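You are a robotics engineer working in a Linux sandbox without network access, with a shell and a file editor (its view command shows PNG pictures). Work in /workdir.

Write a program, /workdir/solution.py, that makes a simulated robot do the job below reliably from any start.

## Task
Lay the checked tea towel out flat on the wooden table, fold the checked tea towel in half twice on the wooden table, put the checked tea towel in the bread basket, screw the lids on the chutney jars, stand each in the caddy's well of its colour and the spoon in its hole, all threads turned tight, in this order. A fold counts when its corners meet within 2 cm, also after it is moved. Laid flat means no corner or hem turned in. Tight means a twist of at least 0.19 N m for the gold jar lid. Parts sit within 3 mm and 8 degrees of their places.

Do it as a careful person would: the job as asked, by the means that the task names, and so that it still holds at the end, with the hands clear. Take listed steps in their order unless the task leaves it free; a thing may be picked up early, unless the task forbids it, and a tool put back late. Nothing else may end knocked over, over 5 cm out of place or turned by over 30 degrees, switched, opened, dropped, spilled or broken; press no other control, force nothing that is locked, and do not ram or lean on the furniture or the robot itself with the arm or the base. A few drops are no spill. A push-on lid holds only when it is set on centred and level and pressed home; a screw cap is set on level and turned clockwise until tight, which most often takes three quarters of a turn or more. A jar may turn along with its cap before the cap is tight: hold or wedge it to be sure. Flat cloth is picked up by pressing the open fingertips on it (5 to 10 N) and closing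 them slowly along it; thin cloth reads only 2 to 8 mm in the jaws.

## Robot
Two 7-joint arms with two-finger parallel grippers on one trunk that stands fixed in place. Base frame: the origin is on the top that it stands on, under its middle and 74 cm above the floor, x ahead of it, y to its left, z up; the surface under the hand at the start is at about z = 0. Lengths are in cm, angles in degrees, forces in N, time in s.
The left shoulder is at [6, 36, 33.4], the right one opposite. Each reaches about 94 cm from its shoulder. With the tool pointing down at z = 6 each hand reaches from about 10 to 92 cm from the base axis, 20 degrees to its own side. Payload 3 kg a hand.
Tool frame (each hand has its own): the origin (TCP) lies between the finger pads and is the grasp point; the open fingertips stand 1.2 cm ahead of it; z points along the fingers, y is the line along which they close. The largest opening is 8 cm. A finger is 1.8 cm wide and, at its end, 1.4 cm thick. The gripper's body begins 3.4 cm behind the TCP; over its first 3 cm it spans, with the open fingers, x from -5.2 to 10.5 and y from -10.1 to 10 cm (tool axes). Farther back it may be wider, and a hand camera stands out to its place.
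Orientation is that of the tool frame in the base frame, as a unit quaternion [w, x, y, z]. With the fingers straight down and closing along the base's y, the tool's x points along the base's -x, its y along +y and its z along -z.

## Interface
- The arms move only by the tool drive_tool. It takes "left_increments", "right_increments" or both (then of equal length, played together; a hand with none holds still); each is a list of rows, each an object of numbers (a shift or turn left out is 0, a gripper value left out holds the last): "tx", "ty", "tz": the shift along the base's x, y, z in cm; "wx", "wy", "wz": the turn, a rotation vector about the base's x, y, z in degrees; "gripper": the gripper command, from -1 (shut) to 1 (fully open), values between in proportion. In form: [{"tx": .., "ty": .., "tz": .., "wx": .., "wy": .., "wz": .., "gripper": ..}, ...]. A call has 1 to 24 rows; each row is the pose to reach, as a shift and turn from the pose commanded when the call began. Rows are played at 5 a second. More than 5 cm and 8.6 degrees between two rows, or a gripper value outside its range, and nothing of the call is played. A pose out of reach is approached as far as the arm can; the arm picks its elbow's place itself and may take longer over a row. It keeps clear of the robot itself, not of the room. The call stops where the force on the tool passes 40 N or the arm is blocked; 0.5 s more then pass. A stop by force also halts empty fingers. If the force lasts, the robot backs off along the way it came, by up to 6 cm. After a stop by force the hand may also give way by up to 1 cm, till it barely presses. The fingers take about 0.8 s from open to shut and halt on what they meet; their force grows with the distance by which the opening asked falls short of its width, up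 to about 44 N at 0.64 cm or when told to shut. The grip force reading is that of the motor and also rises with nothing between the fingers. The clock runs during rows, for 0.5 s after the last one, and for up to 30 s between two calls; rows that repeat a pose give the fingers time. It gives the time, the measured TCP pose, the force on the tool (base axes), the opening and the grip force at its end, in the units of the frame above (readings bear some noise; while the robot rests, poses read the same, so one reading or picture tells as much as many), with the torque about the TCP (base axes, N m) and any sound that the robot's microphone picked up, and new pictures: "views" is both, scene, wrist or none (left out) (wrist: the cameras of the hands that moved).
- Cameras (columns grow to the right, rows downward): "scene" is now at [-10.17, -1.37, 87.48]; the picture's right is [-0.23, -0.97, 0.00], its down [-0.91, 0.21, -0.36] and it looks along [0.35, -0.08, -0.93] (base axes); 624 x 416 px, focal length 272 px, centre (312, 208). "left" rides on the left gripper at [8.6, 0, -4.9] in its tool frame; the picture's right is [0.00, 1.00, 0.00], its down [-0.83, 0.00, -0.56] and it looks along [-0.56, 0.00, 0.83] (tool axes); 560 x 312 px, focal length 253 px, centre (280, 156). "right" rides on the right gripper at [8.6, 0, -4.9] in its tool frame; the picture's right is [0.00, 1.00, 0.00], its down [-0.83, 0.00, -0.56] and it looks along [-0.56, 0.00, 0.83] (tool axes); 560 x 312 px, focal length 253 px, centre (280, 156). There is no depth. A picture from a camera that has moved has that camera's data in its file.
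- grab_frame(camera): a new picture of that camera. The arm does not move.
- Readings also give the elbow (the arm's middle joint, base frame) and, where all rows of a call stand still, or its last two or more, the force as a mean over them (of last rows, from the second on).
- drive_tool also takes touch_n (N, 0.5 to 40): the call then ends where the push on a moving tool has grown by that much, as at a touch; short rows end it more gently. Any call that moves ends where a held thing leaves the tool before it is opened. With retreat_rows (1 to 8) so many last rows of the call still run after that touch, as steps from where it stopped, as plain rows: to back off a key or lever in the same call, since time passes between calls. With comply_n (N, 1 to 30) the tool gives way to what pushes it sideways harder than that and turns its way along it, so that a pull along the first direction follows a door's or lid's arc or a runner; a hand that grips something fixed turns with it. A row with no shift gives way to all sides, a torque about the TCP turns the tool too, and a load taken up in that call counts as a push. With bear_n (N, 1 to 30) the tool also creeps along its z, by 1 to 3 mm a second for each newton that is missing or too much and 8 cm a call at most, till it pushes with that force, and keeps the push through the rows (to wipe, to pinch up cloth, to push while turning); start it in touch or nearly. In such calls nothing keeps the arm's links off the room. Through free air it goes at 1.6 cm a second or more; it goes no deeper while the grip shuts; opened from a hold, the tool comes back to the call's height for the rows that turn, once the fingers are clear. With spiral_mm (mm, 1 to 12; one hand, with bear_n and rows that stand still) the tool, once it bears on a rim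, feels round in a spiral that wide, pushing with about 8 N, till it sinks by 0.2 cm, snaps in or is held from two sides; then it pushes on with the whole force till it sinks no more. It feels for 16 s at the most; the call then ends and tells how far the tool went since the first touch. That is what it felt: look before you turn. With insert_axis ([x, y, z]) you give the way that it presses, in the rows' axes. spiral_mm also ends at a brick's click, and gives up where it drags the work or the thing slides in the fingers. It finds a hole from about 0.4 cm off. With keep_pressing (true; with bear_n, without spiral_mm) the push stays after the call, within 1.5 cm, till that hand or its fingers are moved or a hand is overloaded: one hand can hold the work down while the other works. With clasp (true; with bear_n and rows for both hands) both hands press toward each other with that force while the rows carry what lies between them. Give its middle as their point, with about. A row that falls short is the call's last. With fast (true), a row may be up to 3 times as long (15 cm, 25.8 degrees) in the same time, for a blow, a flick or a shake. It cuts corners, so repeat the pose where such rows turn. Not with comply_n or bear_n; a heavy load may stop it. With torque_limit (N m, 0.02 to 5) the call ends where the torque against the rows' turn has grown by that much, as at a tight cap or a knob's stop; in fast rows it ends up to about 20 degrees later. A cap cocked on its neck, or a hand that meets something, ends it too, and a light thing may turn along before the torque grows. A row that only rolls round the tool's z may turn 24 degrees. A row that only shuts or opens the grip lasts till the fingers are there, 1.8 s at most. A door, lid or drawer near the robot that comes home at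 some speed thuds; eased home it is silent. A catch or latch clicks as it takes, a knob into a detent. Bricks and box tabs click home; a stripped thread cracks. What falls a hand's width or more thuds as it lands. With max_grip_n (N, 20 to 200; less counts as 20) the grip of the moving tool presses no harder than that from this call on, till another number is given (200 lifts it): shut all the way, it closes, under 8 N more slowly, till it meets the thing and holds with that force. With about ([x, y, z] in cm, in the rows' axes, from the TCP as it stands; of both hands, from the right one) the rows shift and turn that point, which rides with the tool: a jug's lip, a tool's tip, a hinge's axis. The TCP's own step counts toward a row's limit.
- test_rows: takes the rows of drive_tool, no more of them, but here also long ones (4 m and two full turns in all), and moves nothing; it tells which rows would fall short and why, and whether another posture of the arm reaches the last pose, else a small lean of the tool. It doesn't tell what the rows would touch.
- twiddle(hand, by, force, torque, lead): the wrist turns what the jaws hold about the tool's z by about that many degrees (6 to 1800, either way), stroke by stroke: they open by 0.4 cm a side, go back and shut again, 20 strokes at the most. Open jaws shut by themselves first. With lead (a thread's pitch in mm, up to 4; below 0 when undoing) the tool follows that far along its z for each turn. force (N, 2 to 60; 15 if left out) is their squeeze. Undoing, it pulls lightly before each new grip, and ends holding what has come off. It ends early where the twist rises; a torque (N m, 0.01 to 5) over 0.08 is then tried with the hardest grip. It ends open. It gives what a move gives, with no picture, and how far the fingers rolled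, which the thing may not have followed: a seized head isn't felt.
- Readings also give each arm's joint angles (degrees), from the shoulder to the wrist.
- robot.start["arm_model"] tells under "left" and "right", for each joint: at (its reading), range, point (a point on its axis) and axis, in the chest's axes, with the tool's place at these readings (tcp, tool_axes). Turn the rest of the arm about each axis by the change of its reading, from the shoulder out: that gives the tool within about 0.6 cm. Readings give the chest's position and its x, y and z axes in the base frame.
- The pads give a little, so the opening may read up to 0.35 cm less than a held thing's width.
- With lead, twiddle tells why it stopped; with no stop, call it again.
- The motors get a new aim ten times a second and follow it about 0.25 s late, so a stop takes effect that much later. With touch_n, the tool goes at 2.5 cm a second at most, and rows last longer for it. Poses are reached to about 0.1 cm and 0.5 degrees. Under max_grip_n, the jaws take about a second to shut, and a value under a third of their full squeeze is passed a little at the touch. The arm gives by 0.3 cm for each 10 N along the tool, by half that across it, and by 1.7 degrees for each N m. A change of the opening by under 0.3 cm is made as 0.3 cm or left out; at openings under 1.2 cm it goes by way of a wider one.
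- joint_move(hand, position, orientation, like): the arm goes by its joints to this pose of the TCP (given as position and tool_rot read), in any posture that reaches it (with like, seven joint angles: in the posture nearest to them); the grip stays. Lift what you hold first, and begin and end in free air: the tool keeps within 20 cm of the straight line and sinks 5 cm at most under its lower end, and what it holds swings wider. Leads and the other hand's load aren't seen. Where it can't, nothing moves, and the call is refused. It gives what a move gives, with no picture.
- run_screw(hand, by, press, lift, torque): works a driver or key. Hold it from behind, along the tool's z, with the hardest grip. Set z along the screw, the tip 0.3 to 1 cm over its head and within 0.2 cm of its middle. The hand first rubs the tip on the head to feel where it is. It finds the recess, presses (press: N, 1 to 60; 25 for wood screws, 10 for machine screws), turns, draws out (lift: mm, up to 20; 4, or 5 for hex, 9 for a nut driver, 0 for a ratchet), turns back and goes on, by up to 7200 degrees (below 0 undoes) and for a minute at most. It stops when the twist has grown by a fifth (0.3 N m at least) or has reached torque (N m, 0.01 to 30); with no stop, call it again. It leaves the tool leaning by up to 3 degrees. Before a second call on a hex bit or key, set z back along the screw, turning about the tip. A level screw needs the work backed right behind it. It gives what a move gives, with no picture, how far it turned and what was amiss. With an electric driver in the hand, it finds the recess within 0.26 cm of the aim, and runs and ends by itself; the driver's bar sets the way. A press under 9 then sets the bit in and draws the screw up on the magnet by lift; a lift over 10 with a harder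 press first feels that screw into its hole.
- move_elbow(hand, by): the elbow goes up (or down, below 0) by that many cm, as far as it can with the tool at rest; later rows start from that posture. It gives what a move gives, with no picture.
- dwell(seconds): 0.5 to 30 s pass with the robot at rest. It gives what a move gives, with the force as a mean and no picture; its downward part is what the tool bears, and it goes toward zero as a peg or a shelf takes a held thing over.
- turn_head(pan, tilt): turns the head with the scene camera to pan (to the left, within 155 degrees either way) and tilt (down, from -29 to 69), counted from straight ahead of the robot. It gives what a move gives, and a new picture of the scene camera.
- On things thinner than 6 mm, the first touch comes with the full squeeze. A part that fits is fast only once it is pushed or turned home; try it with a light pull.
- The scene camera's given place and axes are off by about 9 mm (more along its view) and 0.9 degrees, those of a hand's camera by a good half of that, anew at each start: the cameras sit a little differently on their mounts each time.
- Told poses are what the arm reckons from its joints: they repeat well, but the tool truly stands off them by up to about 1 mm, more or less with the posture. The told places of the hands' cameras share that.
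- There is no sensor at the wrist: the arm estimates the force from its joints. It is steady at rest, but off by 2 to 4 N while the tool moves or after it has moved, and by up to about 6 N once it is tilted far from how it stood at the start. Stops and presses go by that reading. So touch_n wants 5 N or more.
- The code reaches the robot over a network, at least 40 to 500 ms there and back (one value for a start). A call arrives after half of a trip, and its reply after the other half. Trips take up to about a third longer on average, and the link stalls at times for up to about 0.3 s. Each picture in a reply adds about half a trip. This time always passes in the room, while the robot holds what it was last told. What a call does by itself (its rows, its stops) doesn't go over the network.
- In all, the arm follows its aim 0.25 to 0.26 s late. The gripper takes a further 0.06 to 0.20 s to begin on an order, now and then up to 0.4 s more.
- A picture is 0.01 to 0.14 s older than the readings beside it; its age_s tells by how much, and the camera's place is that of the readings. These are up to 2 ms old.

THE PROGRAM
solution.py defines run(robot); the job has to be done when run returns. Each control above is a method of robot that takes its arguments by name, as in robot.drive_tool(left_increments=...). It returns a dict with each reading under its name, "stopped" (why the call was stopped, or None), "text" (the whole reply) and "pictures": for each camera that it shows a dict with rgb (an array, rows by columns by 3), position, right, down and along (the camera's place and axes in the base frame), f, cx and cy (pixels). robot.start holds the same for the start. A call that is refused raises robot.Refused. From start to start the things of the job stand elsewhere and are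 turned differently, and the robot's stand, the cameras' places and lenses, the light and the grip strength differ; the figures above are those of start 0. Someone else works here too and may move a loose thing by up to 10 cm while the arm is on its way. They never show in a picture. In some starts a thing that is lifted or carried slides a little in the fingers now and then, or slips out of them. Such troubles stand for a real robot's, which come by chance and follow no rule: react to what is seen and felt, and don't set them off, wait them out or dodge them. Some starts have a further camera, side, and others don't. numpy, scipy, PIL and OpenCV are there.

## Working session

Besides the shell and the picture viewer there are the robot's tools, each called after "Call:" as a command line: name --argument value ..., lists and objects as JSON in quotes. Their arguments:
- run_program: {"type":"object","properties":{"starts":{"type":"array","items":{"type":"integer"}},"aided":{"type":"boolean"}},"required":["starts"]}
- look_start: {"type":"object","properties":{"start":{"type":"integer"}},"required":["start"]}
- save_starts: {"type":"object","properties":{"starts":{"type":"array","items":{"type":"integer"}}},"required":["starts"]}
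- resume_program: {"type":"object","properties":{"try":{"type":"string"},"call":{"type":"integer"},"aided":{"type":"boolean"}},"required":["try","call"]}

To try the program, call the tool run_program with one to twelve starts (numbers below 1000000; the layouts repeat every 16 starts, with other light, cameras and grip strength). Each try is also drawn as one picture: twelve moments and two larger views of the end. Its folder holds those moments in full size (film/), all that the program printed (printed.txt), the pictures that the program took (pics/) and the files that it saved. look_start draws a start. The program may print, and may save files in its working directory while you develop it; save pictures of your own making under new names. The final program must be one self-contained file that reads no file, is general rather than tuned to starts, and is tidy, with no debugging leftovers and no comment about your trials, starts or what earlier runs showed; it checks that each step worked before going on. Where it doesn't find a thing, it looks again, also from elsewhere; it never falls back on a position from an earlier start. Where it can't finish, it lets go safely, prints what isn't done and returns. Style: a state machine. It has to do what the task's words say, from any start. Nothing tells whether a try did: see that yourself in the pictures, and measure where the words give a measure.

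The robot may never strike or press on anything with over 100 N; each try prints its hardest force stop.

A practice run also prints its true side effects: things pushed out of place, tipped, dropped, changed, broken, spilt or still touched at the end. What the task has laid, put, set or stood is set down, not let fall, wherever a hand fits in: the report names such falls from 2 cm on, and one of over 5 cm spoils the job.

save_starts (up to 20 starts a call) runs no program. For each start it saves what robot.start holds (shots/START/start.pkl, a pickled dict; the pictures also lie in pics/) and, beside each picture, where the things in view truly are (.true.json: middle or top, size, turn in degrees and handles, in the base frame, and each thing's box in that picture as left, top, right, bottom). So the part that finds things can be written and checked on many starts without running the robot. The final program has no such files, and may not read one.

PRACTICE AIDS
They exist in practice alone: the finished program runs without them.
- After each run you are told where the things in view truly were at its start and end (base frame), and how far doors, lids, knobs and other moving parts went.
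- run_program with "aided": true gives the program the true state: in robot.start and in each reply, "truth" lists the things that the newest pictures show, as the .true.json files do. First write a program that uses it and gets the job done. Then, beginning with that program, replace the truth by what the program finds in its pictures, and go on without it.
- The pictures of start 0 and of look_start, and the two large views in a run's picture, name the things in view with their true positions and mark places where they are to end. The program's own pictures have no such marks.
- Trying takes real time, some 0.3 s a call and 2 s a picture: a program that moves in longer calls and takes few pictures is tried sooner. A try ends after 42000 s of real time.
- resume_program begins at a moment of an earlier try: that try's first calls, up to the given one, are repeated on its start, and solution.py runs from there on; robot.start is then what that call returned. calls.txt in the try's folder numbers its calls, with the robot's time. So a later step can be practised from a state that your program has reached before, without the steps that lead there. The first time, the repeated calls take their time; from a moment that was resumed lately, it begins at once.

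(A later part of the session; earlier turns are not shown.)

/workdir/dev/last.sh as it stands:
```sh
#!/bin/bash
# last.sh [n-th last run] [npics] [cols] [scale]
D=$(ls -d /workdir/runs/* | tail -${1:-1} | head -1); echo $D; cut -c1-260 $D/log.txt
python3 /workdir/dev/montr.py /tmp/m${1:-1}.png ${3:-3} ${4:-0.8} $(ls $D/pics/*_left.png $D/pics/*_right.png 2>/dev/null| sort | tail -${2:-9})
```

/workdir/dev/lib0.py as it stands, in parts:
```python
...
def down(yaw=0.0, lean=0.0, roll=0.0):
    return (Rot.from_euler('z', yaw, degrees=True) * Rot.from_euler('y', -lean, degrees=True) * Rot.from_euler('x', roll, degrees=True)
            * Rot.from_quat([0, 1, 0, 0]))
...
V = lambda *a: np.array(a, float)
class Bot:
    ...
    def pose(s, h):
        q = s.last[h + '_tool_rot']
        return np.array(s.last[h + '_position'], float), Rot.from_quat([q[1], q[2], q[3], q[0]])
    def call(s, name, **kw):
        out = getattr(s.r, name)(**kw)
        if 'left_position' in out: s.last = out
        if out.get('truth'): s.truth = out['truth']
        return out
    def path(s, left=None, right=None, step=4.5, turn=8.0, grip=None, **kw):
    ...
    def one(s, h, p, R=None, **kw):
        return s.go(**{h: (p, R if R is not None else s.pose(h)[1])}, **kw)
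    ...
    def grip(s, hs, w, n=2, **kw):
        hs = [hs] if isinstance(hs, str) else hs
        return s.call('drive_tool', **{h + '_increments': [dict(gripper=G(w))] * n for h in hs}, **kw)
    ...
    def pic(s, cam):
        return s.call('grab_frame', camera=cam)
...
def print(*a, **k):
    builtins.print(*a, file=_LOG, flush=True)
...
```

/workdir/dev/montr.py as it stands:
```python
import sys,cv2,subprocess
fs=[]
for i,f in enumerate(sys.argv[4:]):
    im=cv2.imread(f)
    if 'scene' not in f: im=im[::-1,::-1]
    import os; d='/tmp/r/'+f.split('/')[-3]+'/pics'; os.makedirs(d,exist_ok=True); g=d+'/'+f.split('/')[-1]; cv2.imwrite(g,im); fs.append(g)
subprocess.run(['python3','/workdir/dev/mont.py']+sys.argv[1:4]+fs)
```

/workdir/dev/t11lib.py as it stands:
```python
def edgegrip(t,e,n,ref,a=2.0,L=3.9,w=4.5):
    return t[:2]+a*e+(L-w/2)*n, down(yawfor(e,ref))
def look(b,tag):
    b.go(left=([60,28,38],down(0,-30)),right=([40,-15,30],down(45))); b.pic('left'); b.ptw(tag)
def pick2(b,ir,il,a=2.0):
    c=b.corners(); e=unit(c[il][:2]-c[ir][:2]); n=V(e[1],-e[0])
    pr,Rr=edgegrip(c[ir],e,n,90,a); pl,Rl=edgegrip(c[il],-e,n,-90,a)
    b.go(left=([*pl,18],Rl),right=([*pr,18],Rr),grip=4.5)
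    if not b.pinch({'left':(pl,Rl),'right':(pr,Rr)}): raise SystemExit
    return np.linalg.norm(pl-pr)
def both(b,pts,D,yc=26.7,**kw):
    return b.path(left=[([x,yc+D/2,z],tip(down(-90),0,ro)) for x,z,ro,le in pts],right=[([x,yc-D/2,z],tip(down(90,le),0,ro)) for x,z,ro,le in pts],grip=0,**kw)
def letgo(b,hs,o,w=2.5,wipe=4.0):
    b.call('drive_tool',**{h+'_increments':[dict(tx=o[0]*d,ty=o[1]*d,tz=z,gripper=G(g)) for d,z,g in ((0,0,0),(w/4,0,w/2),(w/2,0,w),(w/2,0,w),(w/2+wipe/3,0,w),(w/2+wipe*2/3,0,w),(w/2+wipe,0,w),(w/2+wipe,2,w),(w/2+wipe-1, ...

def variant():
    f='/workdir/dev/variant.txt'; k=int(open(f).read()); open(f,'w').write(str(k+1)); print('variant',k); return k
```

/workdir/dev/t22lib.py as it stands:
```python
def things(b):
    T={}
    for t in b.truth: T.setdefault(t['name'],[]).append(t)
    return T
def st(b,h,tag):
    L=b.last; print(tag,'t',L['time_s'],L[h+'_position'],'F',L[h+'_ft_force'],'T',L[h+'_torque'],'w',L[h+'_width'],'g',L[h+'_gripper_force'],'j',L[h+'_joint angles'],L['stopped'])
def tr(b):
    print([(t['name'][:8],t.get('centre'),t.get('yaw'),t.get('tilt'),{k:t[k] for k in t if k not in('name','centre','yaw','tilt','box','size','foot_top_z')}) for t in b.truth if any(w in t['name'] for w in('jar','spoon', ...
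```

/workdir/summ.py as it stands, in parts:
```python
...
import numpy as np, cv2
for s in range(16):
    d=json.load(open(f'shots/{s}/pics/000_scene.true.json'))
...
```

View /tmp/m1.png

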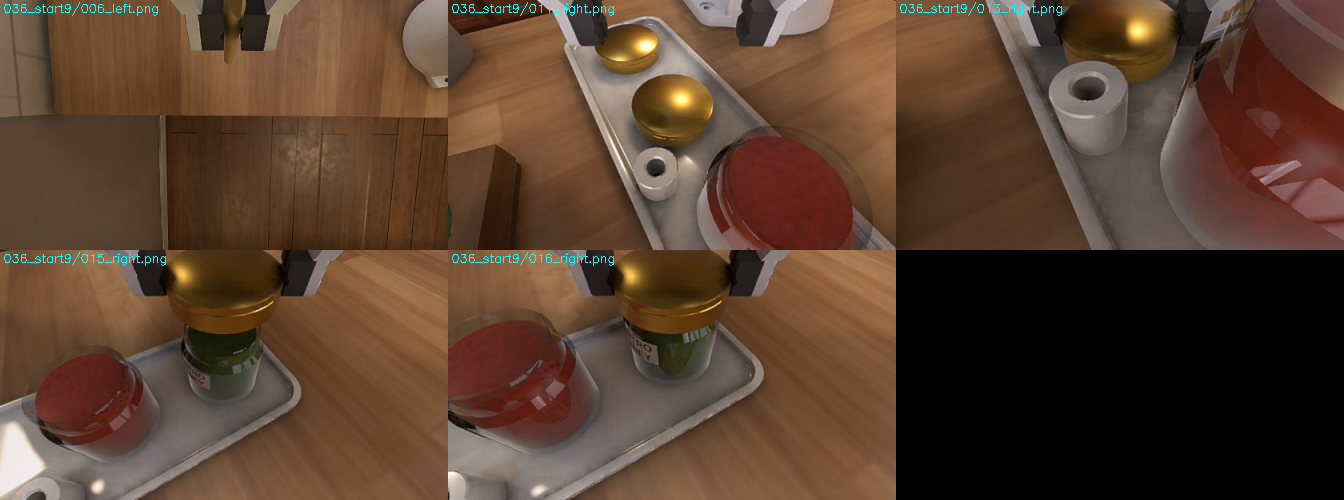

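```bash
cd /workdir; tail -4 runs/036_start9/calls.txt; cat > dev/t24.py <<'E'
def run(robot):
    b=Bot(robot); v=variant(); F=[25,12][v]
    def turn(d,n=4,**k):
        o=b.call('drive_tool',right_increments=[dict(wz=d*(i+1)/n) for i in range(n)],**k); st(b,'right','turn'); tr2()
    def tr2():
        b.pic('scene'); print('   ',[(t['name'][:4],t['centre'],t['yaw'],t['tilt']) for t in b.truth if 'jar' in t['name'] and t['centre'][0]>27])
    b.grip('right',6.2,n=1); p=b.pose('right')[0]
    b.path(right=[(p,down(120)),(p,down(190))],turn=20,views='wrist'); st(b,'right','wound'); 
    b.grip('right',0,n=1,max_grip_n=40); tr2()
    b.call('drive_tool',right_increments=[dict(wz=0)]*4,bear_n=F); st(b,'right','bear')
    for k in range(5):
        turn(-45,bear_n=F,torque_limit=0.4)
        if b.last['stopped']: break
    b.pic('right')
E
echo 0 > dev/variant.txt; cat dev/lib0.py dev/t11lib.py dev/t22lib.py dev/t24.py > solution.py
```

```text
10 24.1 s drive_tool
11 27.6 s drive_tool
12 30.4 s drive_tool
13 48.7 s twiddle
```

Call:
resume_program --try "runs/036_start9" --call 12 --aided true

```text
start 9: the program ran to its end; ended at 46 s after 16 calls; force stops 0; side effects: chutney lid is still touched; chutney spoon is still touched; picture: runs/037_start9/film.png
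truly, at the start (base frame, cm): checked tea towel middle [22.6, -24.2, 1.8], its own corners [[19.6, -16.6, 0.1], [14.1, -22.2, 2.0], [29.0, -35.4, 0.3], [36.9, -20.6, 0.1]], 31% lying open; wooden table top [36.9, -26.2, 0.0], turned -90.0 degrees; wooden caddy middle [20.8, 2.0, 1.2], turned -101.0 degrees; cilantro chutney jar middle [31.1, 17.5, 3.0], turned -90.0 degrees; tomato chutney jar middle [23.3, 17.5, 3.0], turned -90.0 degrees; chutney spoon middle [19.4, 14.3, 6.3], turned -90.0 degrees; gold jar lid middle [15.5, 17.5, 1.1], turned -90.0 degrees; gold jar lid middle [7.7, 17.5, 1.1], turned -90.0 degrees; leaflet middle [63.1, -25.7, 13.3], turned -81.0 degrees; bread basket middle [21.0, -57.7, 2.0], turned -86.0 degrees
truly, at the end (base frame, cm): checked tea towel middle [22.6, -24.2, 1.8], its own corners [[19.6, -16.6, 0.1], [14.1, -22.2, 2.0], [29.0, -35.4, 0.3], [36.9, -20.6, 0.1]], 31% lying open; wooden caddy middle [20.8, 2.0, 1.2], turned -101.0 degrees; cilantro chutney jar middle [31.3, 17.8, 3.0], turned -91.0 degrees; tomato chutney jar middle [23.3, 17.6, 3.0], turned -90.0 degrees; gold jar lid middle [31.3, 17.8, 5.4], turned -45.0 degrees; gold jar lid middle [7.7, 17.5, 1.1], turned -90.0 degrees; narrow dish middle [19.4, 17.5, 1.3], turned -90.0 degrees
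```

```bash
cd /workdir; cut -c1-400 $(ls -d runs/* | tail -1)/log.txt
```

```text
variant 0
wound t 33.7 [31.04, 17.55, 6.6] F [0.0, -0.1, 1.1] T [0.06, 0.07, 0.09] w 6.22 g 0.0 j [25.7, 40.4, 39.2, 115.2, -41.3, 38.9, -98.7] None
    [('cila', [31.2, 17.6, 3.0], -90.0, 0), ('gold', [31.2, 17.6, 5.6], 180.0, 0)]
bear t 37.2 [31.09, 17.62, 6.54] F [-2.8, -5.3, 24.3] T [-0.07, 0.11, 0.09] w 5.29 g 31.3 j [26.0, 40.5, 38.9, 115.1, -41.5, 38.7, -98.2] None
turn t 38.6 [31.12, 17.76, 6.49] F [-2.8, -4.0, 24.2] T [0.03, 0.13, 0.01] w 5.29 g 30.7 j [33.2, 37.4, 31.4, 115.5, -33.2, 36.0, -58.5] None
    [('cila', [31.3, 17.7, 3.0], -90.0, 0), ('gold', [31.3, 17.7, 5.6], 135.0, 0)]
turn t 40.3 [31.23, 17.82, 6.43] F [-0.2, -1.9, 21.7] T [0.2, 0.2, 0.11] w 5.29 g 31.5 j [41.2, 35.0, 23.2, 116.0, -24.4, 33.5, -18.8] None
    [('cila', [31.3, 17.7, 3.0], -90.0, 0), ('gold', [31.3, 17.7, 5.5], 90.0, 0)]
turn t 42.1 [31.32, 17.82, 6.37] F [0.7, -2.3, 21.8] T [0.03, 0.16, 0.01] w 5.29 g 30.5 j [49.8, 33.3, 14.6, 116.5, -15.4, 31.8, 20.3] None
    [('cila', [31.3, 17.7, 3.0], -90.0, 0), ('gold', [31.3, 17.7, 5.5], 45.0, 0)]
turn t 43.7 [31.36, 17.76, 6.34] F [-0.2, -3.0, 24.3] T [-0.18, 0.01, 0.01] w 5.29 g 31.0 j [58.6, 32.4, 5.9, 117.0, -6.0, 30.7, 58.6] None
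    [('cila', [31.3, 17.7, 3.0], -91.0, 0), ('gold', [31.3, 17.7, 5.4], 0.0, 0)]
turn t 45.3 [31.33, 17.71, 6.3] F [-1.5, -6.1, 25.9] T [-0.23, 0.22, 0.08] w 5.29 g 31.1 j [67.8, 32.2, -3.0, 117.2, 3.4, 30.4, 97.1] None
    [('cila', [31.3, 17.8, 3.0], -91.0, 0), ('gold', [31.3, 17.8, 5.4], -45.0, 0)]
```

```bash
cd /workdir; tail -4 runs/037_start9/calls.txt; cat > dev/t25.py <<'E'
def run(robot):
    b=Bot(robot); v=variant(); F=[25,30][v]
    def turn(d,n=4,**k):
        o=b.call('drive_tool',right_increments=[dict(wz=d*(i+1)/n) for i in range(n)],**k); st(b,'right','turn'); tr2()
    def tr2():
        b.pic('right'); b.pic('scene'); print('   ',[(t['name'][:4],t['centre'],t['yaw'],t['tilt']) for t in b.truth if 'jar' in t['name'] and t['centre'][0]>27])
    b.grip('right',6.2,n=1); p=b.pose('right')[0]+V(0,0,.05)
    b.path(right=[(p,down(50)),(p,down(120)),(p,down(190))],turn=20,views='wrist'); st(b,'right','wound'); 
    b.grip('right',0,n=1,max_grip_n=200); tr2()
    b.call('drive_tool',right_increments=[dict(wz=0)]*4,bear_n=F); st(b,'right','bear')
    for k in range(10):
        turn(-20,bear_n=F)
        if b.last['stopped']: break
    print(b.last['text'][-300:])
E
echo 0 > dev/variant.txt; cat dev/lib0.py dev/t11lib.py dev/t22lib.py dev/t25.py > solution.py
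```

```text
25 43.8 s grab_frame
26 45.3 s drive_tool
27 45.5 s grab_frame
28 45.7 s grab_frame
```

Call:
resume_program --try "runs/037_start9" --call 28 --aided true

```text
start 9: the program ran to its end; ended at 72 s after 36 calls; force stops 0; side effects: chutney lid is still touched; chutney spoon is still touched; picture: runs/038_start9/film.png
truly, at the start (base frame, cm): checked tea towel middle [22.6, -24.2, 1.8], its own corners [[19.6, -16.6, 0.1], [14.1, -22.2, 2.0], [29.0, -35.4, 0.3], [36.9, -20.6, 0.1]], 31% lying open; wooden table top [36.9, -26.2, 0.0], turned -90.0 degrees; wooden caddy middle [20.8, 2.0, 1.2], turned -101.0 degrees; cilantro chutney jar middle [31.1, 17.5, 3.0], turned -90.0 degrees; tomato chutney jar middle [23.3, 17.5, 3.0], turned -90.0 degrees; chutney spoon middle [19.4, 14.3, 6.3], turned -90.0 degrees; gold jar lid middle [15.5, 17.5, 1.1], turned -90.0 degrees; gold jar lid middle [7.7, 17.5, 1.1], turned -90.0 degrees; leaflet middle [63.1, -25.7, 13.3], turned -81.0 degrees; bread basket middle [21.0, -57.7, 2.0], turned -86.0 degrees
truly, at the end (base frame, cm): checked tea towel middle [22.6, -24.2, 1.8], its own corners [[19.6, -16.6, 0.1], [14.1, -22.2, 2.0], [29.0, -35.4, 0.3], [36.9, -20.6, 0.1]], 31% lying open; wooden caddy middle [20.8, 2.0, 1.2], turned -101.0 degrees; cilantro chutney jar middle [31.1, 18.0, 3.0], turned -168.0 degrees; tomato chutney jar middle [23.3, 17.6, 3.0], turned -90.0 degrees; chutney spoon middle [45.0, 45.1, 28.0], turned -90.0 degrees; gold jar lid middle [31.1, 18.0, 5.3], turned 115.0 degrees; gold jar lid middle [7.7, 17.5, 1.1], turned -90.0 degrees; narrow dish middle [19.4, 17.6, 1.3], turned -90.0 degrees
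```

```bash
cd /workdir; cut -c1-400 $(ls -d runs/* | tail -1)/log.txt | sed 's/ j \[.*\]//'
```

```text
variant 0
SHORT right 1.26 [26.0, 42.4, 38.4, 114.7, -43.1, 37.8, -97.2]
wound t 50.9 [31.1, 17.51, 5.14] F [0.3, -0.3, 0.1] T [-0.04, 0.11, 0.0] w 6.19 g 0.1 None
    [('cila', [31.3, 17.5, 3.0], -91.0, 0), ('gold', [31.3, 17.5, 5.4], -46.0, 0)]
bear t 54.3 [31.16, 17.61, 5.13] F [-3.1, -7.4, 25.6] T [-0.22, 0.18, 0.01] w 5.35 g 31.1 None
turn t 55.7 [31.15, 17.72, 5.11] F [-1.8, -2.7, 22.3] T [-0.1, 0.18, -0.07] w 5.35 g 30.8 None
    [('cila', [31.4, 17.7, 3.0], -91.0, 0), ('gold', [31.4, 17.7, 5.4], -66.0, 0)]
turn t 57.5 [31.19, 17.81, 5.12] F [-0.9, -1.5, 24.1] T [-0.12, 0.17, 0.05] w 5.35 g 31.0 None
    [('cila', [31.4, 17.7, 3.0], -92.0, 0), ('gold', [31.4, 17.7, 5.4], -85.0, 0)]
turn t 59.4 [31.24, 17.87, 5.06] F [1.7, -0.3, 21.7] T [0.06, 0.16, -0.01] w 5.35 g 30.9 None
    [('cila', [31.4, 17.7, 3.0], -92.0, 0), ('gold', [31.4, 17.7, 5.4], -106.0, 0)]
turn t 61.1 [31.31, 17.92, 5.05] F [0.3, -2.2, 25.5] T [-0.06, 0.07, 0.05] w 5.33 g 31.2 None
    [('cila', [31.4, 17.7, 3.0], -92.0, 0), ('gold', [31.4, 17.7, 5.3], -126.0, 0)]
turn t 62.9 [31.35, 17.94, 5.03] F [1.2, 1.5, 24.5] T [-0.18, -0.04, -0.02] w 5.33 g 30.8 None
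    [('cila', [31.4, 17.7, 3.0], -92.0, 0), ('gold', [31.4, 17.7, 5.3], -146.0, 0)]
turn t 64.8 [31.4, 17.92, 5.01] F [1.7, -1.7, 24.1] T [0.01, 0.3, 0.19] w 5.33 g 30.3 None
    [('cila', [31.4, 17.7, 3.0], -93.0, 0), ('gold', [31.4, 17.7, 5.3], -166.0, 0)]
turn t 66.6 [31.36, 17.93, 5.0] F [2.6, 0.9, 24.2] T [-0.01, -0.08, 0.24] w 5.33 g 30.7 None
    [('cila', [31.2, 17.7, 3.0], -108.0, 0), ('gold', [31.2, 17.7, 5.3], 174.0, 0)]
turn t 68.4 [31.38, 17.95, 5.0] F [2.9, 0.9, 24.3] T [-0.09, -0.01, 0.01] w 5.33 g 31.0 None
    [('cila', [31.2, 17.8, 3.0], -128.0, 0), ('gold', [31.2, 17.8, 5.3], 155.0, 0)]
turn t 70.3 [31.39, 17.9, 4.95] F [2.1, -0.6, 25.9] T [-0.09, 0.08, 0.34] w 5.33 g 30.7 None
    [('cila', [31.2, 17.8, 3.0], -148.0, 0), ('gold', [31.2, 17.8, 5.3], 135.0, 0)]
turn t 72.1 [31.35, 17.95, 4.95] F [1.1, -0.9, 25.2] T [0.25, -0.16, 0.25] w 5.33 g 30.8 None
    [('cila', [31.1, 18.0, 3.0], -168.0, 0), ('gold', [31.1, 18.0, 5.3], 115.0, 0)]
_joint angles: [63.5, 34.1, 1.2, 116.5, -1.4, 28.8, 75.3]
right_elbow: [16.79, -14.0, 54.98]
right joints allow a turn about the tool's z of: [70.0, -320.0]
chest position: [-0.01, 0.01, 33.4]
chest axes: [[1.0, 0.0, 0.0003], [0.0, 1.0, 0.0001], [-0.0003, -0.0001, 1.0]]
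head pan, tilt: [-11.6, 68.8]
```

```bash
cd /workdir; tail -2 runs/038_start9/calls.txt; cat > dev/t26.py <<'E'
def run(robot):
    b=Bot(robot)
    def tr2():
        b.pic('scene'); print('   ',[(t['name'][:4],t['centre'],t['yaw'],t['tilt']) for t in b.truth if 'jar' in t['name'] and t['centre'][0]>27])
    def tq(n=6):
        x=[b.call('dwell',seconds=0.5)['right_torque'][2] for i in range(n)]; print('  Tz',np.round(np.mean(x),3),x,b.last['right_ft_force'],b.last['right_position'])
    print(list(b.last.keys()))
    tq()
    b.call('drive_tool',right_increments=[dict(tz=1.0)]*2); tq(); st(b,'right','unload')
    b.grip('right',6.2,n=1); p=b.pose('right')[0]; p[2]=5.6
    b.path(right=[(p,down(50)),(p,down(120)),(p,down(170))],turn=20); st(b,'right','wound'); tq()
    for lim in (0.2,0.26,0.32,0.38,0.45):
        b.grip('right',0,n=1); 
        b.call('drive_tool',right_increments=[dict(wz=0)]*4,bear_n=30); st(b,'right','bear'); tq(3)
        o=b.call('drive_tool',right_increments=[dict(wz=-2.5*(i+1)) for i in range(12)],bear_n=30,torque_limit=lim); st(b,'right',f'lim {lim}'); tq(); tr2()
        b.call('drive_tool',right_increments=[dict(tz=0.9)]*2); st(b,'right','unload'); b.grip('right',6.0,n=1)
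E
cat dev/lib0.py dev/t11lib.py dev/t22lib.py dev/t26.py > solution.py
```

```text
63 72.2 s grab_frame
64 72.4 s grab_frame
```

Call:
resume_program --try "runs/038_start9" --call 62 --aided true

```text
start 9: the program ran to its end; ended at 198 s after 96 calls; force stops 0; side effects: chutney spoon is still touched; picture: runs/039_start9/film.png
truly, at the start (base frame, cm): checked tea towel middle [22.6, -24.2, 1.8], its own corners [[19.6, -16.6, 0.1], [14.1, -22.2, 2.0], [29.0, -35.4, 0.3], [36.9, -20.6, 0.1]], 31% lying open; wooden table top [36.9, -26.2, 0.0], turned -90.0 degrees; wooden caddy middle [20.8, 2.0, 1.2], turned -101.0 degrees; cilantro chutney jar middle [31.1, 17.5, 3.0], turned -90.0 degrees; tomato chutney jar middle [23.3, 17.5, 3.0], turned -90.0 degrees; chutney spoon middle [19.4, 14.3, 6.3], turned -90.0 degrees; gold jar lid middle [15.5, 17.5, 1.1], turned -90.0 degrees; gold jar lid middle [7.7, 17.5, 1.1], turned -90.0 degrees; leaflet middle [63.1, -25.7, 13.3], turned -81.0 degrees; bread basket middle [21.0, -57.7, 2.0], turned -86.0 degrees
truly, at the end (base frame, cm): checked tea towel middle [22.6, -24.2, 1.8], its own corners [[19.6, -16.6, 0.1], [14.1, -22.2, 2.0], [29.0, -35.4, 0.3], [36.9, -20.6, 0.1]], 31% lying open; wooden table top [36.9, -26.2, 0.0], turned -90.0 degrees; wooden caddy middle [20.8, 2.0, 1.2], turned -101.0 degrees; cilantro chutney jar middle [32.1, 19.1, 3.0], turned 83.0 degrees; tomato chutney jar middle [23.4, 17.8, 3.0], turned -90.0 degrees; chutney spoon middle [45.0, 45.0, 28.0], turned -89.0 degrees; gold jar lid middle [32.1, 19.1, 5.3], turned 1.0 degrees; gold jar lid middle [7.8, 17.7, 1.1], turned -90.0 degrees; narrow dish middle [19.5, 17.8, 1.3], turned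 -90.0 degrees
```

```bash
cd /workdir; cut -c1-900 $(ls -d runs/* | tail -1)/log.txt | sed 's/ j \[[^]]*\]//' | cut -c1-500
```

```text
['stopped', 'text', 'time_s', 'left_position', 'left_tool_rot', 'left_ft_force', 'left_torque', 'left_width', 'left_gripper_force', 'left_joint angles', 'left_elbow', 'right_position', 'right_tool_rot', 'right_ft_force', 'right_torque', 'right_width', 'right_gripper_force', 'right_joint angles', 'right_elbow', "right joints allow a turn about the tool's z of", 'chest position', 'chest axes', 'head pan, tilt', 'truth', 'pictures', 'arm_model']
  Tz 0.123 [0.19, 0.13, 0.12, 0.11, 0.1, 0.09] [0.7, -0.8, 24.8] [31.28, 17.94, 4.94]
  Tz 0.05 [0.07, 0.05, 0.05, 0.05, 0.04, 0.04] [0.7, 1.5, 5.4] [31.15, 17.69, 4.96]
unload t 86.6 [31.15, 17.69, 4.96] F [0.7, 1.5, 5.4] T [0.18, 0.16, 0.04] w 5.33 g 31.1 None
wound t 90.9 [31.14, 17.56, 5.33] F [1.0, 0.2, 0.9] T [0.17, 0.08, -0.02] w 6.24 g 0.1 None
  Tz 0.002 [0.0, 0.01, 0.0, 0.0, 0.0, 0.0] [1.0, 0.2, 0.6] [31.11, 17.53, 5.31]
bear t 100.6 [31.16, 17.69, 5.3] F [-2.9, -8.3, 29.9] T [-0.18, 0.2, -0.01] w 5.45 g 31.5 None
  Tz -0.003 [-0.01, 0.0, 0.0] [-1.4, -4.7, 28.7] [31.21, 17.76, 5.28]
lim 0.2 t 105.0 [31.22, 17.74, 5.29] F [1.0, -0.6, 2.1] T [0.02, 0.17, -0.08] w 5.45 g 31.6 stopped in row 2 (right hand): the torque grew by the amount asked; the commanded pose is now the measured one
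  Tz -0.077 [-0.07, -0.08, -0.09, -0.07, -0.07, -0.08] [0.7, -0.1, 1.4] [31.22, 17.75, 5.29]
    [('cila', [31.0, 17.8, 3.0], -168.0, 0), ('gold', [31.0, 17.8, 5.3], 113.0, 0)]
unload t 112.9 [31.21, 17.75, 6.23] F [1.5, -0.6, -1.4] T [0.16, 0.27, -0.11] w 5.45 g 31.0 None
bear t 117.0 [31.26, 17.86, 6.02] F [-2.2, -10.1, 29.2] T [-0.13, 0.43, 0.09] w 5.31 g 30.3 None
  Tz 0.123 [0.12, 0.12, 0.13] [-0.7, -6.4, 27.7] [31.3, 18.0, 6.03]
lim 0.26 t 125.5 [31.44, 18.04, 5.98] F [-0.4, -1.5, 4.6] T [0.0, 0.16, 0.07] w 5.31 g 31.6 stopped in row 12 (right hand): the torque grew by the amount asked; the commanded pose is now the measured one
  Tz 0.06 [0.07, 0.06, 0.05, 0.06, 0.06, 0.06] [-0.1, -0.4, 2.8] [31.45, 18.05, 5.99]
    [('cila', [31.3, 18.2, 3.0], 167.0, 0), ('gold', [31.3, 18.2, 5.3], 85.0, 0)]
unload t 133.7 [31.4, 18.09, 6.85] F [0.1, -0.4, -1.9] T [0.07, 0.15, 0.05] w 5.32 g 31.2 None
bear t 138.2 [31.45, 18.21, 6.49] F [-2.7, -6.7, 23.0] T [0.23, 0.07, 0.11] w 5.31 g 31.0 None
  Tz 0.06 [0.08, 0.03, 0.07] [-1.7, -4.2, 22.4] [31.49, 18.31, 6.5]
lim 0.32 t 145.8 [31.66, 18.47, 5.85] F [0.2, -2.1, 2.9] T [0.13, 0.11, 0.11] w 5.33 g 30.6 stopped in row 12 (right hand): the torque grew by the amount asked; the commanded pose is now the measured one
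  Tz 0.11 [0.11, 0.11, 0.1, 0.1, 0.12, 0.12] [0.5, -0.8, 0.4] [31.66, 18.5, 5.85]
    [('cila', [31.6, 18.6, 3.0], 142.0, 0), ('gold', [31.6, 18.7, 5.3], 60.0, 0)]
unload t 153.9 [31.61, 18.49, 6.68] F [0.5, 0.0, 0.6] T [0.08, 0.14, -0.04] w 5.33 g 30.7 None
bear t 158.4 [31.68, 18.7, 6.6] F [-2.9, -6.6, 27.7] T [-0.08, 0.43, 0.12] w 5.31 g 30.5 None
  Tz 0.08 [0.09, 0.08, 0.07] [-1.4, -4.0, 26.7] [31.72, 18.76, 6.61]
lim 0.38 t 167.2 [31.93, 19.03, 5.79] F [-1.3, -0.9, 30.7] T [0.06, -0.08, 0.24] w 5.33 g 31.0 None
  Tz 0.077 [0.13, 0.08, 0.06, 0.06, 0.07, 0.06] [-0.8, -0.3, 30.3] [31.96, 19.05, 5.79]
    [('cila', [32.0, 19.2, 3.0], 113.0, 0), ('gold', [32.0, 19.2, 5.3], 31.0, 0)]
unload t 175.2 [31.83, 18.81, 5.82] F [0.9, 1.6, 13.3] T [0.28, -0.04, -0.03] w 5.33 g 31.4 None
bear t 180.7 [31.89, 19.0, 5.47] F [-4.4, -5.5, 26.1] T [0.0, 0.22, 0.13] w 5.36 g 31.1 None
  Tz 0.093 [0.1, 0.1, 0.08] [-2.9, -2.9, 25.1] [31.94, 19.09, 5.47]
lim 0.45 t 188.3 [31.96, 19.25, 5.43] F [-3.6, -0.3, 29.6] T [0.1, 0.38, 0.25] w 5.36 g 30.4 None
  Tz 0.09 [0.13, 0.09, 0.08, 0.08, 0.08, 0.08] [-1.8, 0.8, 29.0] [32.06, 19.28, 5.44]
    [('cila', [32.1, 19.3, 3.0], 83.0, 0), ('gold', [32.1, 19.3, 5.3], 1.0, 0)]
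unload t 196.3 [31.99, 19.1, 5.44] F [0.0, 2.7, 13.0] T [0.18, 0.37, -0.05] w 5.35 g 30.8 None
```

```bash
cd /workdir; cat > dev/t27.py <<'E'
def run(robot):
    b=Bot(robot)
    def cyc(tag,n=4,**k):
        r=[]
        for i in range(n):
            for s in (-1,1):
                o=b.call('drive_tool',right_increments=[dict(wz=s*5*(j+1)) for j in range(4)],**k); r.append((o['right_torque'][2],o['right_ft_force'][2]))
        r=np.array(r); print(tag,'cw',r[::2,0],'ccw',r[1::2,0],'half diff',round((r[::2,0].mean()-r[1::2,0].mean())/2,3),'F',r[:,1].mean().round(1))
    def lims(tag,**k):
        for lim in (0.2,0.25,0.3,0.35,0.4,0.5):
            res=[]
            for s in (-1,1):
                b.call('drive_tool',right_increments=[dict(wz=0)]*20,**k)
                o=b.call('drive_tool',right_increments=[dict(wz=s*4*(j+1)) for j in range(4)],torque_limit=lim,**k); res.append((o['stopped'] or '')[:17])
            print(tag,lim,res)
    R=down(90); jar=V(31.1,17.5)
    b.path(right=[([40,-20,30],down(0)),([*jar,18],R),([*jar,9],R)],grip=6.4)
    b.one('right',[*jar,4.3],R,step=1,touch_n=6); cyc('air')
    b.grip('right',0,n=1); st(b,'right','jar')
    b.call('drive_tool',right_increments=[dict(wz=0)]*6,bear_n=30); cyc('tray30',bear_n=30); lims('tray',bear_n=30)
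    b.call('drive_tool',right_increments=[dict(tz=1.0),dict(tz=3)]); b.one('right',[42,10,7],R); b.one('right',[42,10,3],R,step=.4,touch_n=6)
    b.call('drive_tool',right_increments=[dict(wz=0)]*6,bear_n=30); cyc('wood30',bear_n=30); lims('wood',bear_n=30)
E
cat dev/lib0.py dev/t11lib.py dev/t22lib.py dev/t27.py > solution.py
```

```text
(no output)
```

Call:
resume_program --try "runs/035_start9" --call 5 --aided true

```text
start 9: the program ran to its end; ended at 212 s after 80 calls; force stops 3, the hardest at 43 N; side effects: chutney cilantro is still touched; chutney spoon is still touched; picture: runs/040_start9/film.png
truly, at the start (base frame, cm): checked tea towel middle [22.6, -24.2, 1.8], its own corners [[19.6, -16.6, 0.1], [14.1, -22.2, 2.0], [29.0, -35.4, 0.3], [36.9, -20.6, 0.1]], 31% lying open; wooden table top [36.9, -26.2, 0.0], turned -90.0 degrees; wooden caddy middle [20.8, 2.0, 1.2], turned -101.0 degrees; cilantro chutney jar middle [31.1, 17.5, 3.0], turned -90.0 degrees; tomato chutney jar middle [23.3, 17.5, 3.0], turned -90.0 degrees; chutney spoon middle [19.4, 14.3, 6.3], turned -90.0 degrees; gold jar lid middle [15.5, 17.5, 1.1], turned -90.0 degrees; gold jar lid middle [7.7, 17.5, 1.1], turned -90.0 degrees; leaflet middle [63.1, -25.7, 13.3], turned -81.0 degrees; bread basket middle [21.0, -57.7, 2.0], turned -86.0 degrees
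truly, at the end (base frame, cm): checked tea towel middle [22.6, -24.2, 1.8], its own corners [[19.6, -16.6, 0.1], [14.1, -22.2, 2.0], [29.0, -35.4, 0.3], [36.9, -20.6, 0.1]], 31% lying open; wooden table top [36.9, -26.2, 0.0], turned -90.0 degrees; wooden caddy middle [20.8, 2.0, 1.2], turned -101.0 degrees; cilantro chutney jar middle [43.9, 13.2, 2.6], turned -83.0 degrees; tomato chutney jar middle [23.4, 18.0, 3.0], turned -90.0 degrees; chutney spoon middle [45.0, 45.0, 28.0], turned -89.0 degrees; gold jar lid middle [15.6, 17.9, 1.1], turned -90.0 degrees; gold jar lid middle [7.8, 17.9, 1.1], turned -90.0 degrees; narrow dish middle [19.5, 18.0, 1.3], turned -90.0 degrees; leaflet middle [63.1, -25.7, 13.3], turned -81.0 degrees
```

```bash
cd /workdir; cut -c1-900 $(ls -d runs/* | tail -1)/log.txt | sed 's/ j \[[^]]*\]//' | cut -c1-300
```

```text
air cw [ 0.02 -0.13  0.11 -0.1 ] ccw [ 0.03  0.05  0.13 -0.08] half diff -0.029 F 0.4
jar t 33.0 [31.13, 17.45, 4.32] F [1.0, -0.2, 0.1] T [0.23, 0.11, -0.07] w 5.14 g 30.6 None
tray30 cw [0.33 0.13 0.21 0.29] ccw [-0.08  0.01  0.19  0.03] half diff 0.101 F 30.3
tray 0.2 ['stopped in row 4 ', '']
tray 0.25 ['', '']
tray 0.3 ['', 'stopped in row 4 ']
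tray 0.35 ['', 'stopped in row 4 ']
tray 0.4 ['stopped in row 3 ', '']
tray 0.5 ['', '']
STOP stopped in row 11 (right hand): the force on the tool changed by as much as was asked; the commanded pose now lies on the row's line, as far along as 
wood30 cw [ 0.31  0.32  0.41 -0.02] ccw [-0.18 -0.15  0.06 -0.11] half diff 0.175 F 22.2
wood 0.2 ['stopped in row 4 ', 'stopped in row 3 ']
wood 0.25 ['stopped in row 2 ', 'stopped in row 4 ']
wood 0.3 ['', '']
wood 0.35 ['stopped in row 4 ', '']
wood 0.4 ['', '']
wood 0.5 ['', '']
```

```bash
cd /workdir; tail -2 runs/039_start9/calls.txt; cat > dev/t28.py <<'E'
def run(robot):
    b=Bot(robot)
    def rel(tag):
        b.pic('right'); b.pic('left'); b.pic('scene'); T=[t for t in b.truth if t['name'].startswith('cila')]
        if not T: return print(tag,'unseen')
        j=T[0]; l=min((t for t in b.truth if 'lid' in t['name']),key=lambda t:np.linalg.norm(V(*t['centre'])-j['centre']))
        print(tag,'rel',(l['yaw']-j['yaw']+180)%360-180,j['centre'],j['yaw'],j['tilt'],l['centre'],'Tz',b.last['right_torque'][2],b.last['left_torque'][2],'F',b.last['right_ft_force'],b.last['left_ft_force'])
    def screw(F):
        b.call('drive_tool',right_increments=[dict(wz=0)]*6,bear_n=F)
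        o=b.call('drive_tool',right_increments=[dict(wz=-8*(j+1)) for j in range(6)],bear_n=F); print(o['right_torque'][2],o['stopped'])
    def regrip(ya):
        b.call('drive_tool',right_increments=[dict(tz=1.0)]*2); b.grip('right',6.4,n=1); b.pic('right')
        l=min((t for t in b.truth if 'lid' in t['name']),key=lambda t:np.linalg.norm(V(*t['centre'])-b.pose('right')[0]))['centre']
        b.path(right=[([l[0],l[1],l[2]+.4],down(ya))],turn=20); b.grip('right',0,n=1)
    b.path(left=[([55,42,15],down(-90,-40)),([55,42,6.6],down(-90,-40))]); b.grip('left',3,n=1); b.path(left=[([55,40,25],down(-90,-40)),([45,40,30],down(0))])
    regrip(120); rel('start')
    b.rel('right',[0,0,2]); b.one('right',[44,12,7.5],down(150)); b.one('right',[44,12,4],step=.4,touch_n=6)
    for F in (20,30,30): screw(F); rel(f'wood {F}')
    regrip(150); b.rel('right',[0,0,4]); b.one('right',[20.1,2.5,9.5],down(150)); b.pic('right')
    c=V(20.8,2.0); u=V(math.cos(math.radians(-11)),math.sin(math.radians(-11))); p=c-3.6*u+0.6*V(-u[1],u[0])
    b.one('right',[*p,9.0],down(150),views='wrist'); b.one('right',[*p,5],step=.4,touch_n=6,views='wrist'); rel('well'); st(b,'right','well')
    if b.pose('right')[0][2]<6.6:
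        for F in (30,30): screw(F); rel(f'well {F}')
    regrip(100); b.rel('right',[0,0,6]); J=V(52,14,22); b.one('right',J,down(65)); rel('air')
    H=down(-25,95); ax=H.apply([0,0,1]); g=J-V(0,0,4.0)
    b.path(left=[([45,25,28],down(-25,40)),(g-ax*9,H)],grip=7.5,views='wrist'); st(b,'left','pre'); b.one('left',g,H,step=1.5,touch_n=8,views='both'); st(b,'left','at')
    b.grip('left',0,n=1); st(b,'left','held'); rel('held')
    for k in range(12):
        o=b.call('drive_tool',right_increments=[dict(wz=-4)],torque_limit=1.0); print(o['stopped'],o['text'][-80:] if 'sound' in o['text'] else ''); rel('two')
        if abs(o['right_torque'][2])>.8: break
E
cat dev/lib0.py dev/t11lib.py dev/t22lib.py dev/t28.py > solution.py
```

```text
157 196.3 s drive_tool
158 197.8 s drive_tool
```

Call:
resume_program --try "runs/039_start9" --call 150 --aided true

```text
start 9: the program crashed; ended at 237 s after 46 calls; force stops 0; side effects: none; picture: runs/041_start9/film.png
truly, at the start (base frame, cm): checked tea towel middle [22.6, -24.2, 1.8], its own corners [[19.6, -16.6, 0.1], [14.1, -22.2, 2.0], [29.0, -35.4, 0.3], [36.9, -20.6, 0.1]], 31% lying open; wooden table top [36.9, -26.2, 0.0], turned -90.0 degrees; wooden caddy middle [20.8, 2.0, 1.2], turned -101.0 degrees; cilantro chutney jar middle [31.1, 17.5, 3.0], turned -90.0 degrees; tomato chutney jar middle [23.3, 17.5, 3.0], turned -90.0 degrees; chutney spoon middle [19.4, 14.3, 6.3], turned -90.0 degrees; gold jar lid middle [15.5, 17.5, 1.1], turned -90.0 degrees; gold jar lid middle [7.7, 17.5, 1.1], turned -90.0 degrees; leaflet middle [63.1, -25.7, 13.3], turned -81.0 degrees; bread basket middle [21.0, -57.7, 2.0], turned -86.0 degrees
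truly, at the end (base frame, cm): checked tea towel middle [22.6, -24.2, 1.8], its own corners [[19.6, -16.6, 0.1], [14.1, -22.2, 2.0], [29.0, -35.4, 0.3], [36.9, -20.6, 0.1]], 31% lying open; wooden caddy middle [20.7, 1.9, 1.2], turned -101.0 degrees; cilantro chutney jar middle [17.2, 3.2, 3.9], turned -24.0 degrees; tomato chutney jar middle [23.4, 17.8, 3.0], turned -90.0 degrees; chutney spoon middle [55.3, 41.9, 6.0], turned -91.0 degrees; gold jar lid middle [17.3, 4.0, 6.1], turned -109.0 degrees; gold jar lid middle [7.8, 17.7, 1.1], turned -90.0 degrees; narrow dish middle [19.5, 17.8, 1.3], turned -90.0 degrees
Traceback (most recent call last):
  File "solution.py", line 162, in run
    regrip(100); b.rel('right',[0,0,6]); J=V(52,14,22); b.one('right',J,down(65)); rel('air')
    ~~~~~~^^^^^
  File "solution.py", line 152, in regrip
    b.path(right=[([l[0],l[1],l[2]+.4],down(ya))],turn=20); b.grip('right',0,n=1)
    ~~~~~~^^^^^^^^^^^^^^^^^^^^^^^^^^^^^^^^^^^^^^^^^^^^^^^^
  File "solution.py", line 50, in path
    out = s.call('drive_tool', **args, **k)
  File "solution.py", line 22, in call
    out = getattr(s.r, name)(**kw)
Refused: row 1 steps farther than a row can; nothing moved
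```

```bash
cd /workdir; cut -c1-900 $(ls -d runs/* | tail -1)/log.txt | grep -v '^None *$' | cut -c1-260
```

```text
start rel -82.0 [31.9, 19.0, 3.0] 83.0 0 [31.9, 19.0, 5.3] Tz 0.05 -0.03 F [-0.4, -0.9, 0.8] [-0.8, -0.3, -0.7]
STOP stopped in row 9 (right hand): the force on the tool changed by as much as was asked; the commanded pose now lies on the row's line, as far along as t
0.06 None
wood 20 rel -82.0 [44.2, 12.5, 2.6] 65.0 0 [44.2, 12.5, 4.9] Tz 0.06 -0.03 F [1.8, -0.2, 17.3] [-0.7, -0.4, -0.5]
0.12 None
wood 30 rel -83.0 [44.6, 12.7, 2.6] 18.0 0 [44.6, 12.7, 4.9] Tz 0.12 -0.03 F [2.3, 2.4, 28.4] [-0.8, -0.3, -0.6]
0.14 None
wood 30 rel -83.0 [45.0, 12.2, 2.6] -30.0 0 [45.0, 12.2, 4.9] Tz 0.14 -0.04 F [9.0, -2.7, 28.8] [-0.7, -0.5, -0.6]
STOP stopped in row 7 (right hand): the force on the tool changed by as much as was asked; the commanded pose now lies on the row's line, as far along as t
well rel -83.0 [17.4, 3.2, 5.0] -29.0 1 [17.4, 3.2, 7.3] Tz 0.06 0.0 F [0.2, -0.4, -1.0] [-1.3, -0.2, -0.6]
well t 234.3 [17.36, 3.25, 7.01] F [0.2, -0.4, -1.0] T [0.09, 0.12, 0.06] w 5.36 g 30.8 j [28.3, 15.8, 38.7, 152.2, -33.5, 18.0, -52.1] stopped in row 7 (right hand): the force on the tool changed by as much as was asked; the commanded pose now lies on the row
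```

```bash
cd /workdir; awk '$1>=168 && $1<=186' runs/041_start9/calls.txt | tr '\n' ';'; python3 - <<'E'
s=open('/workdir/dev/t28.py').read()
a=s.index("    b.path(left=[([55,42,15]"); z=s.index("    regrip(100)")
s=s[:a]+s[z:]
s=s.replace("b.path(right=[([l[0],l[1],l[2]+.4],down(ya))],turn=20)","b.path(right=[([l[0],l[1],l[2]+.4],down(ya))])")
open('/workdir/dev/t29.py','w').write(s)
E
cat dev/lib0.py dev/t11lib.py dev/t22lib.py dev/t29.py > solution.py
```

```text
168 212.8 s grab_frame;169 213.0 s grab_frame;170 214.9 s drive_tool;171 216.9 s drive_tool;172 217.0 s grab_frame;173 217.2 s grab_frame;174 217.4 s grab_frame;175 219.3 s drive_tool;176 221.1 s drive_tool;177 221.2 s grab_frame;178 221.4 s grab_frame;179 221.6 s grab_frame;180 222.7 s drive_tool;181 224.2 s drive_tool;182 224.3 s grab_frame;183 226.6 s drive_tool;184 228.3 s drive_tool;185 229.1 s drive_tool;186 231.1 s drive_tool;
```

Call:
resume_program --try "runs/041_start9" --call 179 --aided true

```text
start 9: the program ran to its end; ended at 260 s after 64 calls; force stops 1, the hardest at 47 N; side effects: chutney lid is still touched; picture: runs/042_start9/film.png
truly, at the start (base frame, cm): checked tea towel middle [22.6, -24.2, 1.8], its own corners [[19.6, -16.6, 0.1], [14.1, -22.2, 2.0], [29.0, -35.4, 0.3], [36.9, -20.6, 0.1]], 31% lying open; wooden table top [36.9, -26.2, 0.0], turned -90.0 degrees; wooden caddy middle [20.8, 2.0, 1.2], turned -101.0 degrees; cilantro chutney jar middle [31.1, 17.5, 3.0], turned -90.0 degrees; tomato chutney jar middle [23.3, 17.5, 3.0], turned -90.0 degrees; chutney spoon middle [19.4, 14.3, 6.3], turned -90.0 degrees; gold jar lid middle [15.5, 17.5, 1.1], turned -90.0 degrees; gold jar lid middle [7.7, 17.5, 1.1], turned -90.0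 degrees; leaflet middle [63.1, -25.7, 13.3], turned -81.0 degrees; bread basket middle [21.0, -57.7, 2.0], turned -86.0 degrees
truly, at the end (base frame, cm): checked tea towel middle [22.6, -24.2, 1.8], its own corners [[19.6, -16.6, 0.1], [14.1, -22.2, 2.0], [29.0, -35.4, 0.3], [36.9, -20.6, 0.1]], 31% lying open; wooden table top [36.9, -26.2, 0.0], turned -90.0 degrees; wooden caddy middle [20.8, 2.0, 1.2], turned -101.0 degrees; cilantro chutney jar middle [52.6, 12.3, 18.2], turned -109.0 degrees; tomato chutney jar middle [23.4, 17.8, 3.0], turned -90.0 degrees; chutney spoon middle [55.3, 41.9, 6.0], turned -91.0 degrees; gold jar lid middle [52.6, 12.4, 20.5], turned 168.0 degrees; gold jar lid middle [7.8, 17.7, 1.1], turned -90.0 degrees; narrow dish middle [19.5, 17.8, 1.3], turned -90.0 degrees; leaflet middle [63.1, -25.7, 13.3], turned -81.0 degrees
```

```bash
cd /workdir; dev/last.sh 1 2 2 1 >/dev/null; cut -c1-900 $(ls -d runs/* | tail -1)/log.txt | grep -v '^None *$' | cut -c1-260
```

```text
SHORT right 0.88 [31.5, 39.3, 19.9, 110.8, -23.4, 34.2, -33.1]
air rel -83.0 [52.1, 14.2, 20.1] -66.0 0 [52.1, 14.2, 22.4] Tz -0.11 -0.04 F [-0.1, 0.0, -2.0] [-0.8, -0.3, -0.6]
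STOP stopped in row 10 (right hand): the force on the tool passed its limit at 47 N (the readings are from after the stop) (hand on the other arm); the com
pre t 237.6 [44.48, 22.77, 23.89] F [-0.2, 3.1, 3.2] T [-0.15, -0.21, -0.01] w 7.43 g 0.0 j [-29.9, -40.4, 61.4, 168.0, 155.8, 37.0, -125.7] stopped in row 10 (right hand): the force on the tool passed its limit at 47 N (the readings are from after the stop) (
STOP stopped in row 2 (left hand): the force on the tool changed by as much as was asked (hand on the other arm); the commanded pose now lies on the row's 
at t 239.2 [44.85, 22.37, 23.5] F [0.7, 2.2, -1.6] T [0.15, -0.39, 0.05] w 7.45 g 0.1 j [-32.4, -40.2, 64.5, 168.1, 161.1, 40.2, -129.4] stopped in row 2 (left hand): the force on the tool changed by as much as was asked (hand on the other arm); the commanded 
held t 242.1 [44.86, 22.3, 23.6] F [0.8, 0.9, 0.0] T [0.03, -0.27, 0.0] w 0.0 g 23.4 j [-32.5, -40.6, 64.7, 168.3, 161.6, 40.7, -129.7] None
held rel -83.0 [52.5, 12.4, 18.1] -61.0 3 [52.4, 12.5, 20.5] Tz -0.12 0.0 F [-0.2, 0.1, -1.7] [0.8, 0.9, 0.0]
two rel -83.0 [52.6, 12.4, 18.1] -65.0 3 [52.5, 12.4, 20.4] Tz 0.09 0.01 F [-0.8, -0.7, -1.7] [0.7, 0.8, -0.2]
two rel -83.0 [52.5, 12.4, 18.1] -69.0 3 [52.4, 12.4, 20.5] Tz 0.0 0.02 F [0.3, -1.2, -1.6] [0.6, 0.6, 0.0]
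two rel -83.0 [52.6, 12.4, 18.1] -73.0 3 [52.4, 12.5, 20.5] Tz 0.02 0.01 F [-0.2, -0.7, -2.0] [0.5, 0.8, -0.2]
two rel -83.0 [52.6, 12.3, 18.1] -77.0 3 [52.5, 12.4, 20.5] Tz 0.11 0.02 F [-0.1, -0.7, -1.4] [0.6, 0.7, -0.1]
two rel -83.0 [52.6, 12.3, 18.1] -81.0 3 [52.5, 12.4, 20.4] Tz -0.03 0.0 F [0.7, 0.1, -0.2] [0.6, 0.9, 0.0]
two rel -83.0 [52.6, 12.3, 18.1] -85.0 3 [52.5, 12.4, 20.4] Tz 0.06 0.01 F [1.7, -0.8, -1.0] [0.7, 0.7, 0.0]
two rel -82.0 [52.6, 12.3, 18.2] -89.0 3 [52.5, 12.4, 20.5] Tz 0.02 0.02 F [-0.1, 0.0, -1.4] [0.8, 0.6, -0.2]
two rel -83.0 [52.6, 12.3, 18.1] -93.0 3 [52.5, 12.4, 20.5] Tz -0.01 0.01 F [0.9, -0.1, -1.3] [0.7, 0.7, 0.0]
two rel -83.0 [52.6, 12.3, 18.1] -97.0 3 [52.5, 12.4, 20.4] Tz -0.09 0.01 F [0.0, 0.8, -1.2] [0.5, 0.8, -0.2]
two rel -83.0 [52.6, 12.3, 18.1] -100.0 3 [52.5, 12.4, 20.4] Tz 0.0 0.01 F [0.4, 0.3, -1.3] [0.5, 0.9, -0.1]
two rel -83.0 [52.6, 12.3, 18.1] -105.0 3 [52.6, 12.4, 20.4] Tz 0.03 0.01 F [-0.3, -0.3, -1.1] [0.5, 0.7, -0.1]
two rel -83.0 [52.6, 12.3, 18.2] -109.0 3 [52.5, 12.4, 20.5] Tz -0.01 0.01 F [-0.4, -0.5, -0.6] [0.3, 0.9, 0.0]
```

```bash
cd /workdir; python3 - <<'E'
s=open('/workdir/dev/t29.py').read()
s=s.replace("J=V(52,14,22); b.one('right',J,down(65))","J=V(52,14,22); b.one('right',J,down(90))").replace("H=down(-25,95)","H=down(-90,92)").replace("[([45,25,28],down(-25,40)),(g-ax*9,H)]","[([52,42,30],down(-90,10)),([52,32,22],H),(g-ax*8,H)]")
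s=s.replace("range(12)","range(16)")
open('/workdir/dev/t29.py','w').write(s)
E
cat dev/lib0.py dev/t11lib.py dev/t22lib.py dev/t29.py > solution.py
```

```text
(no output)
```

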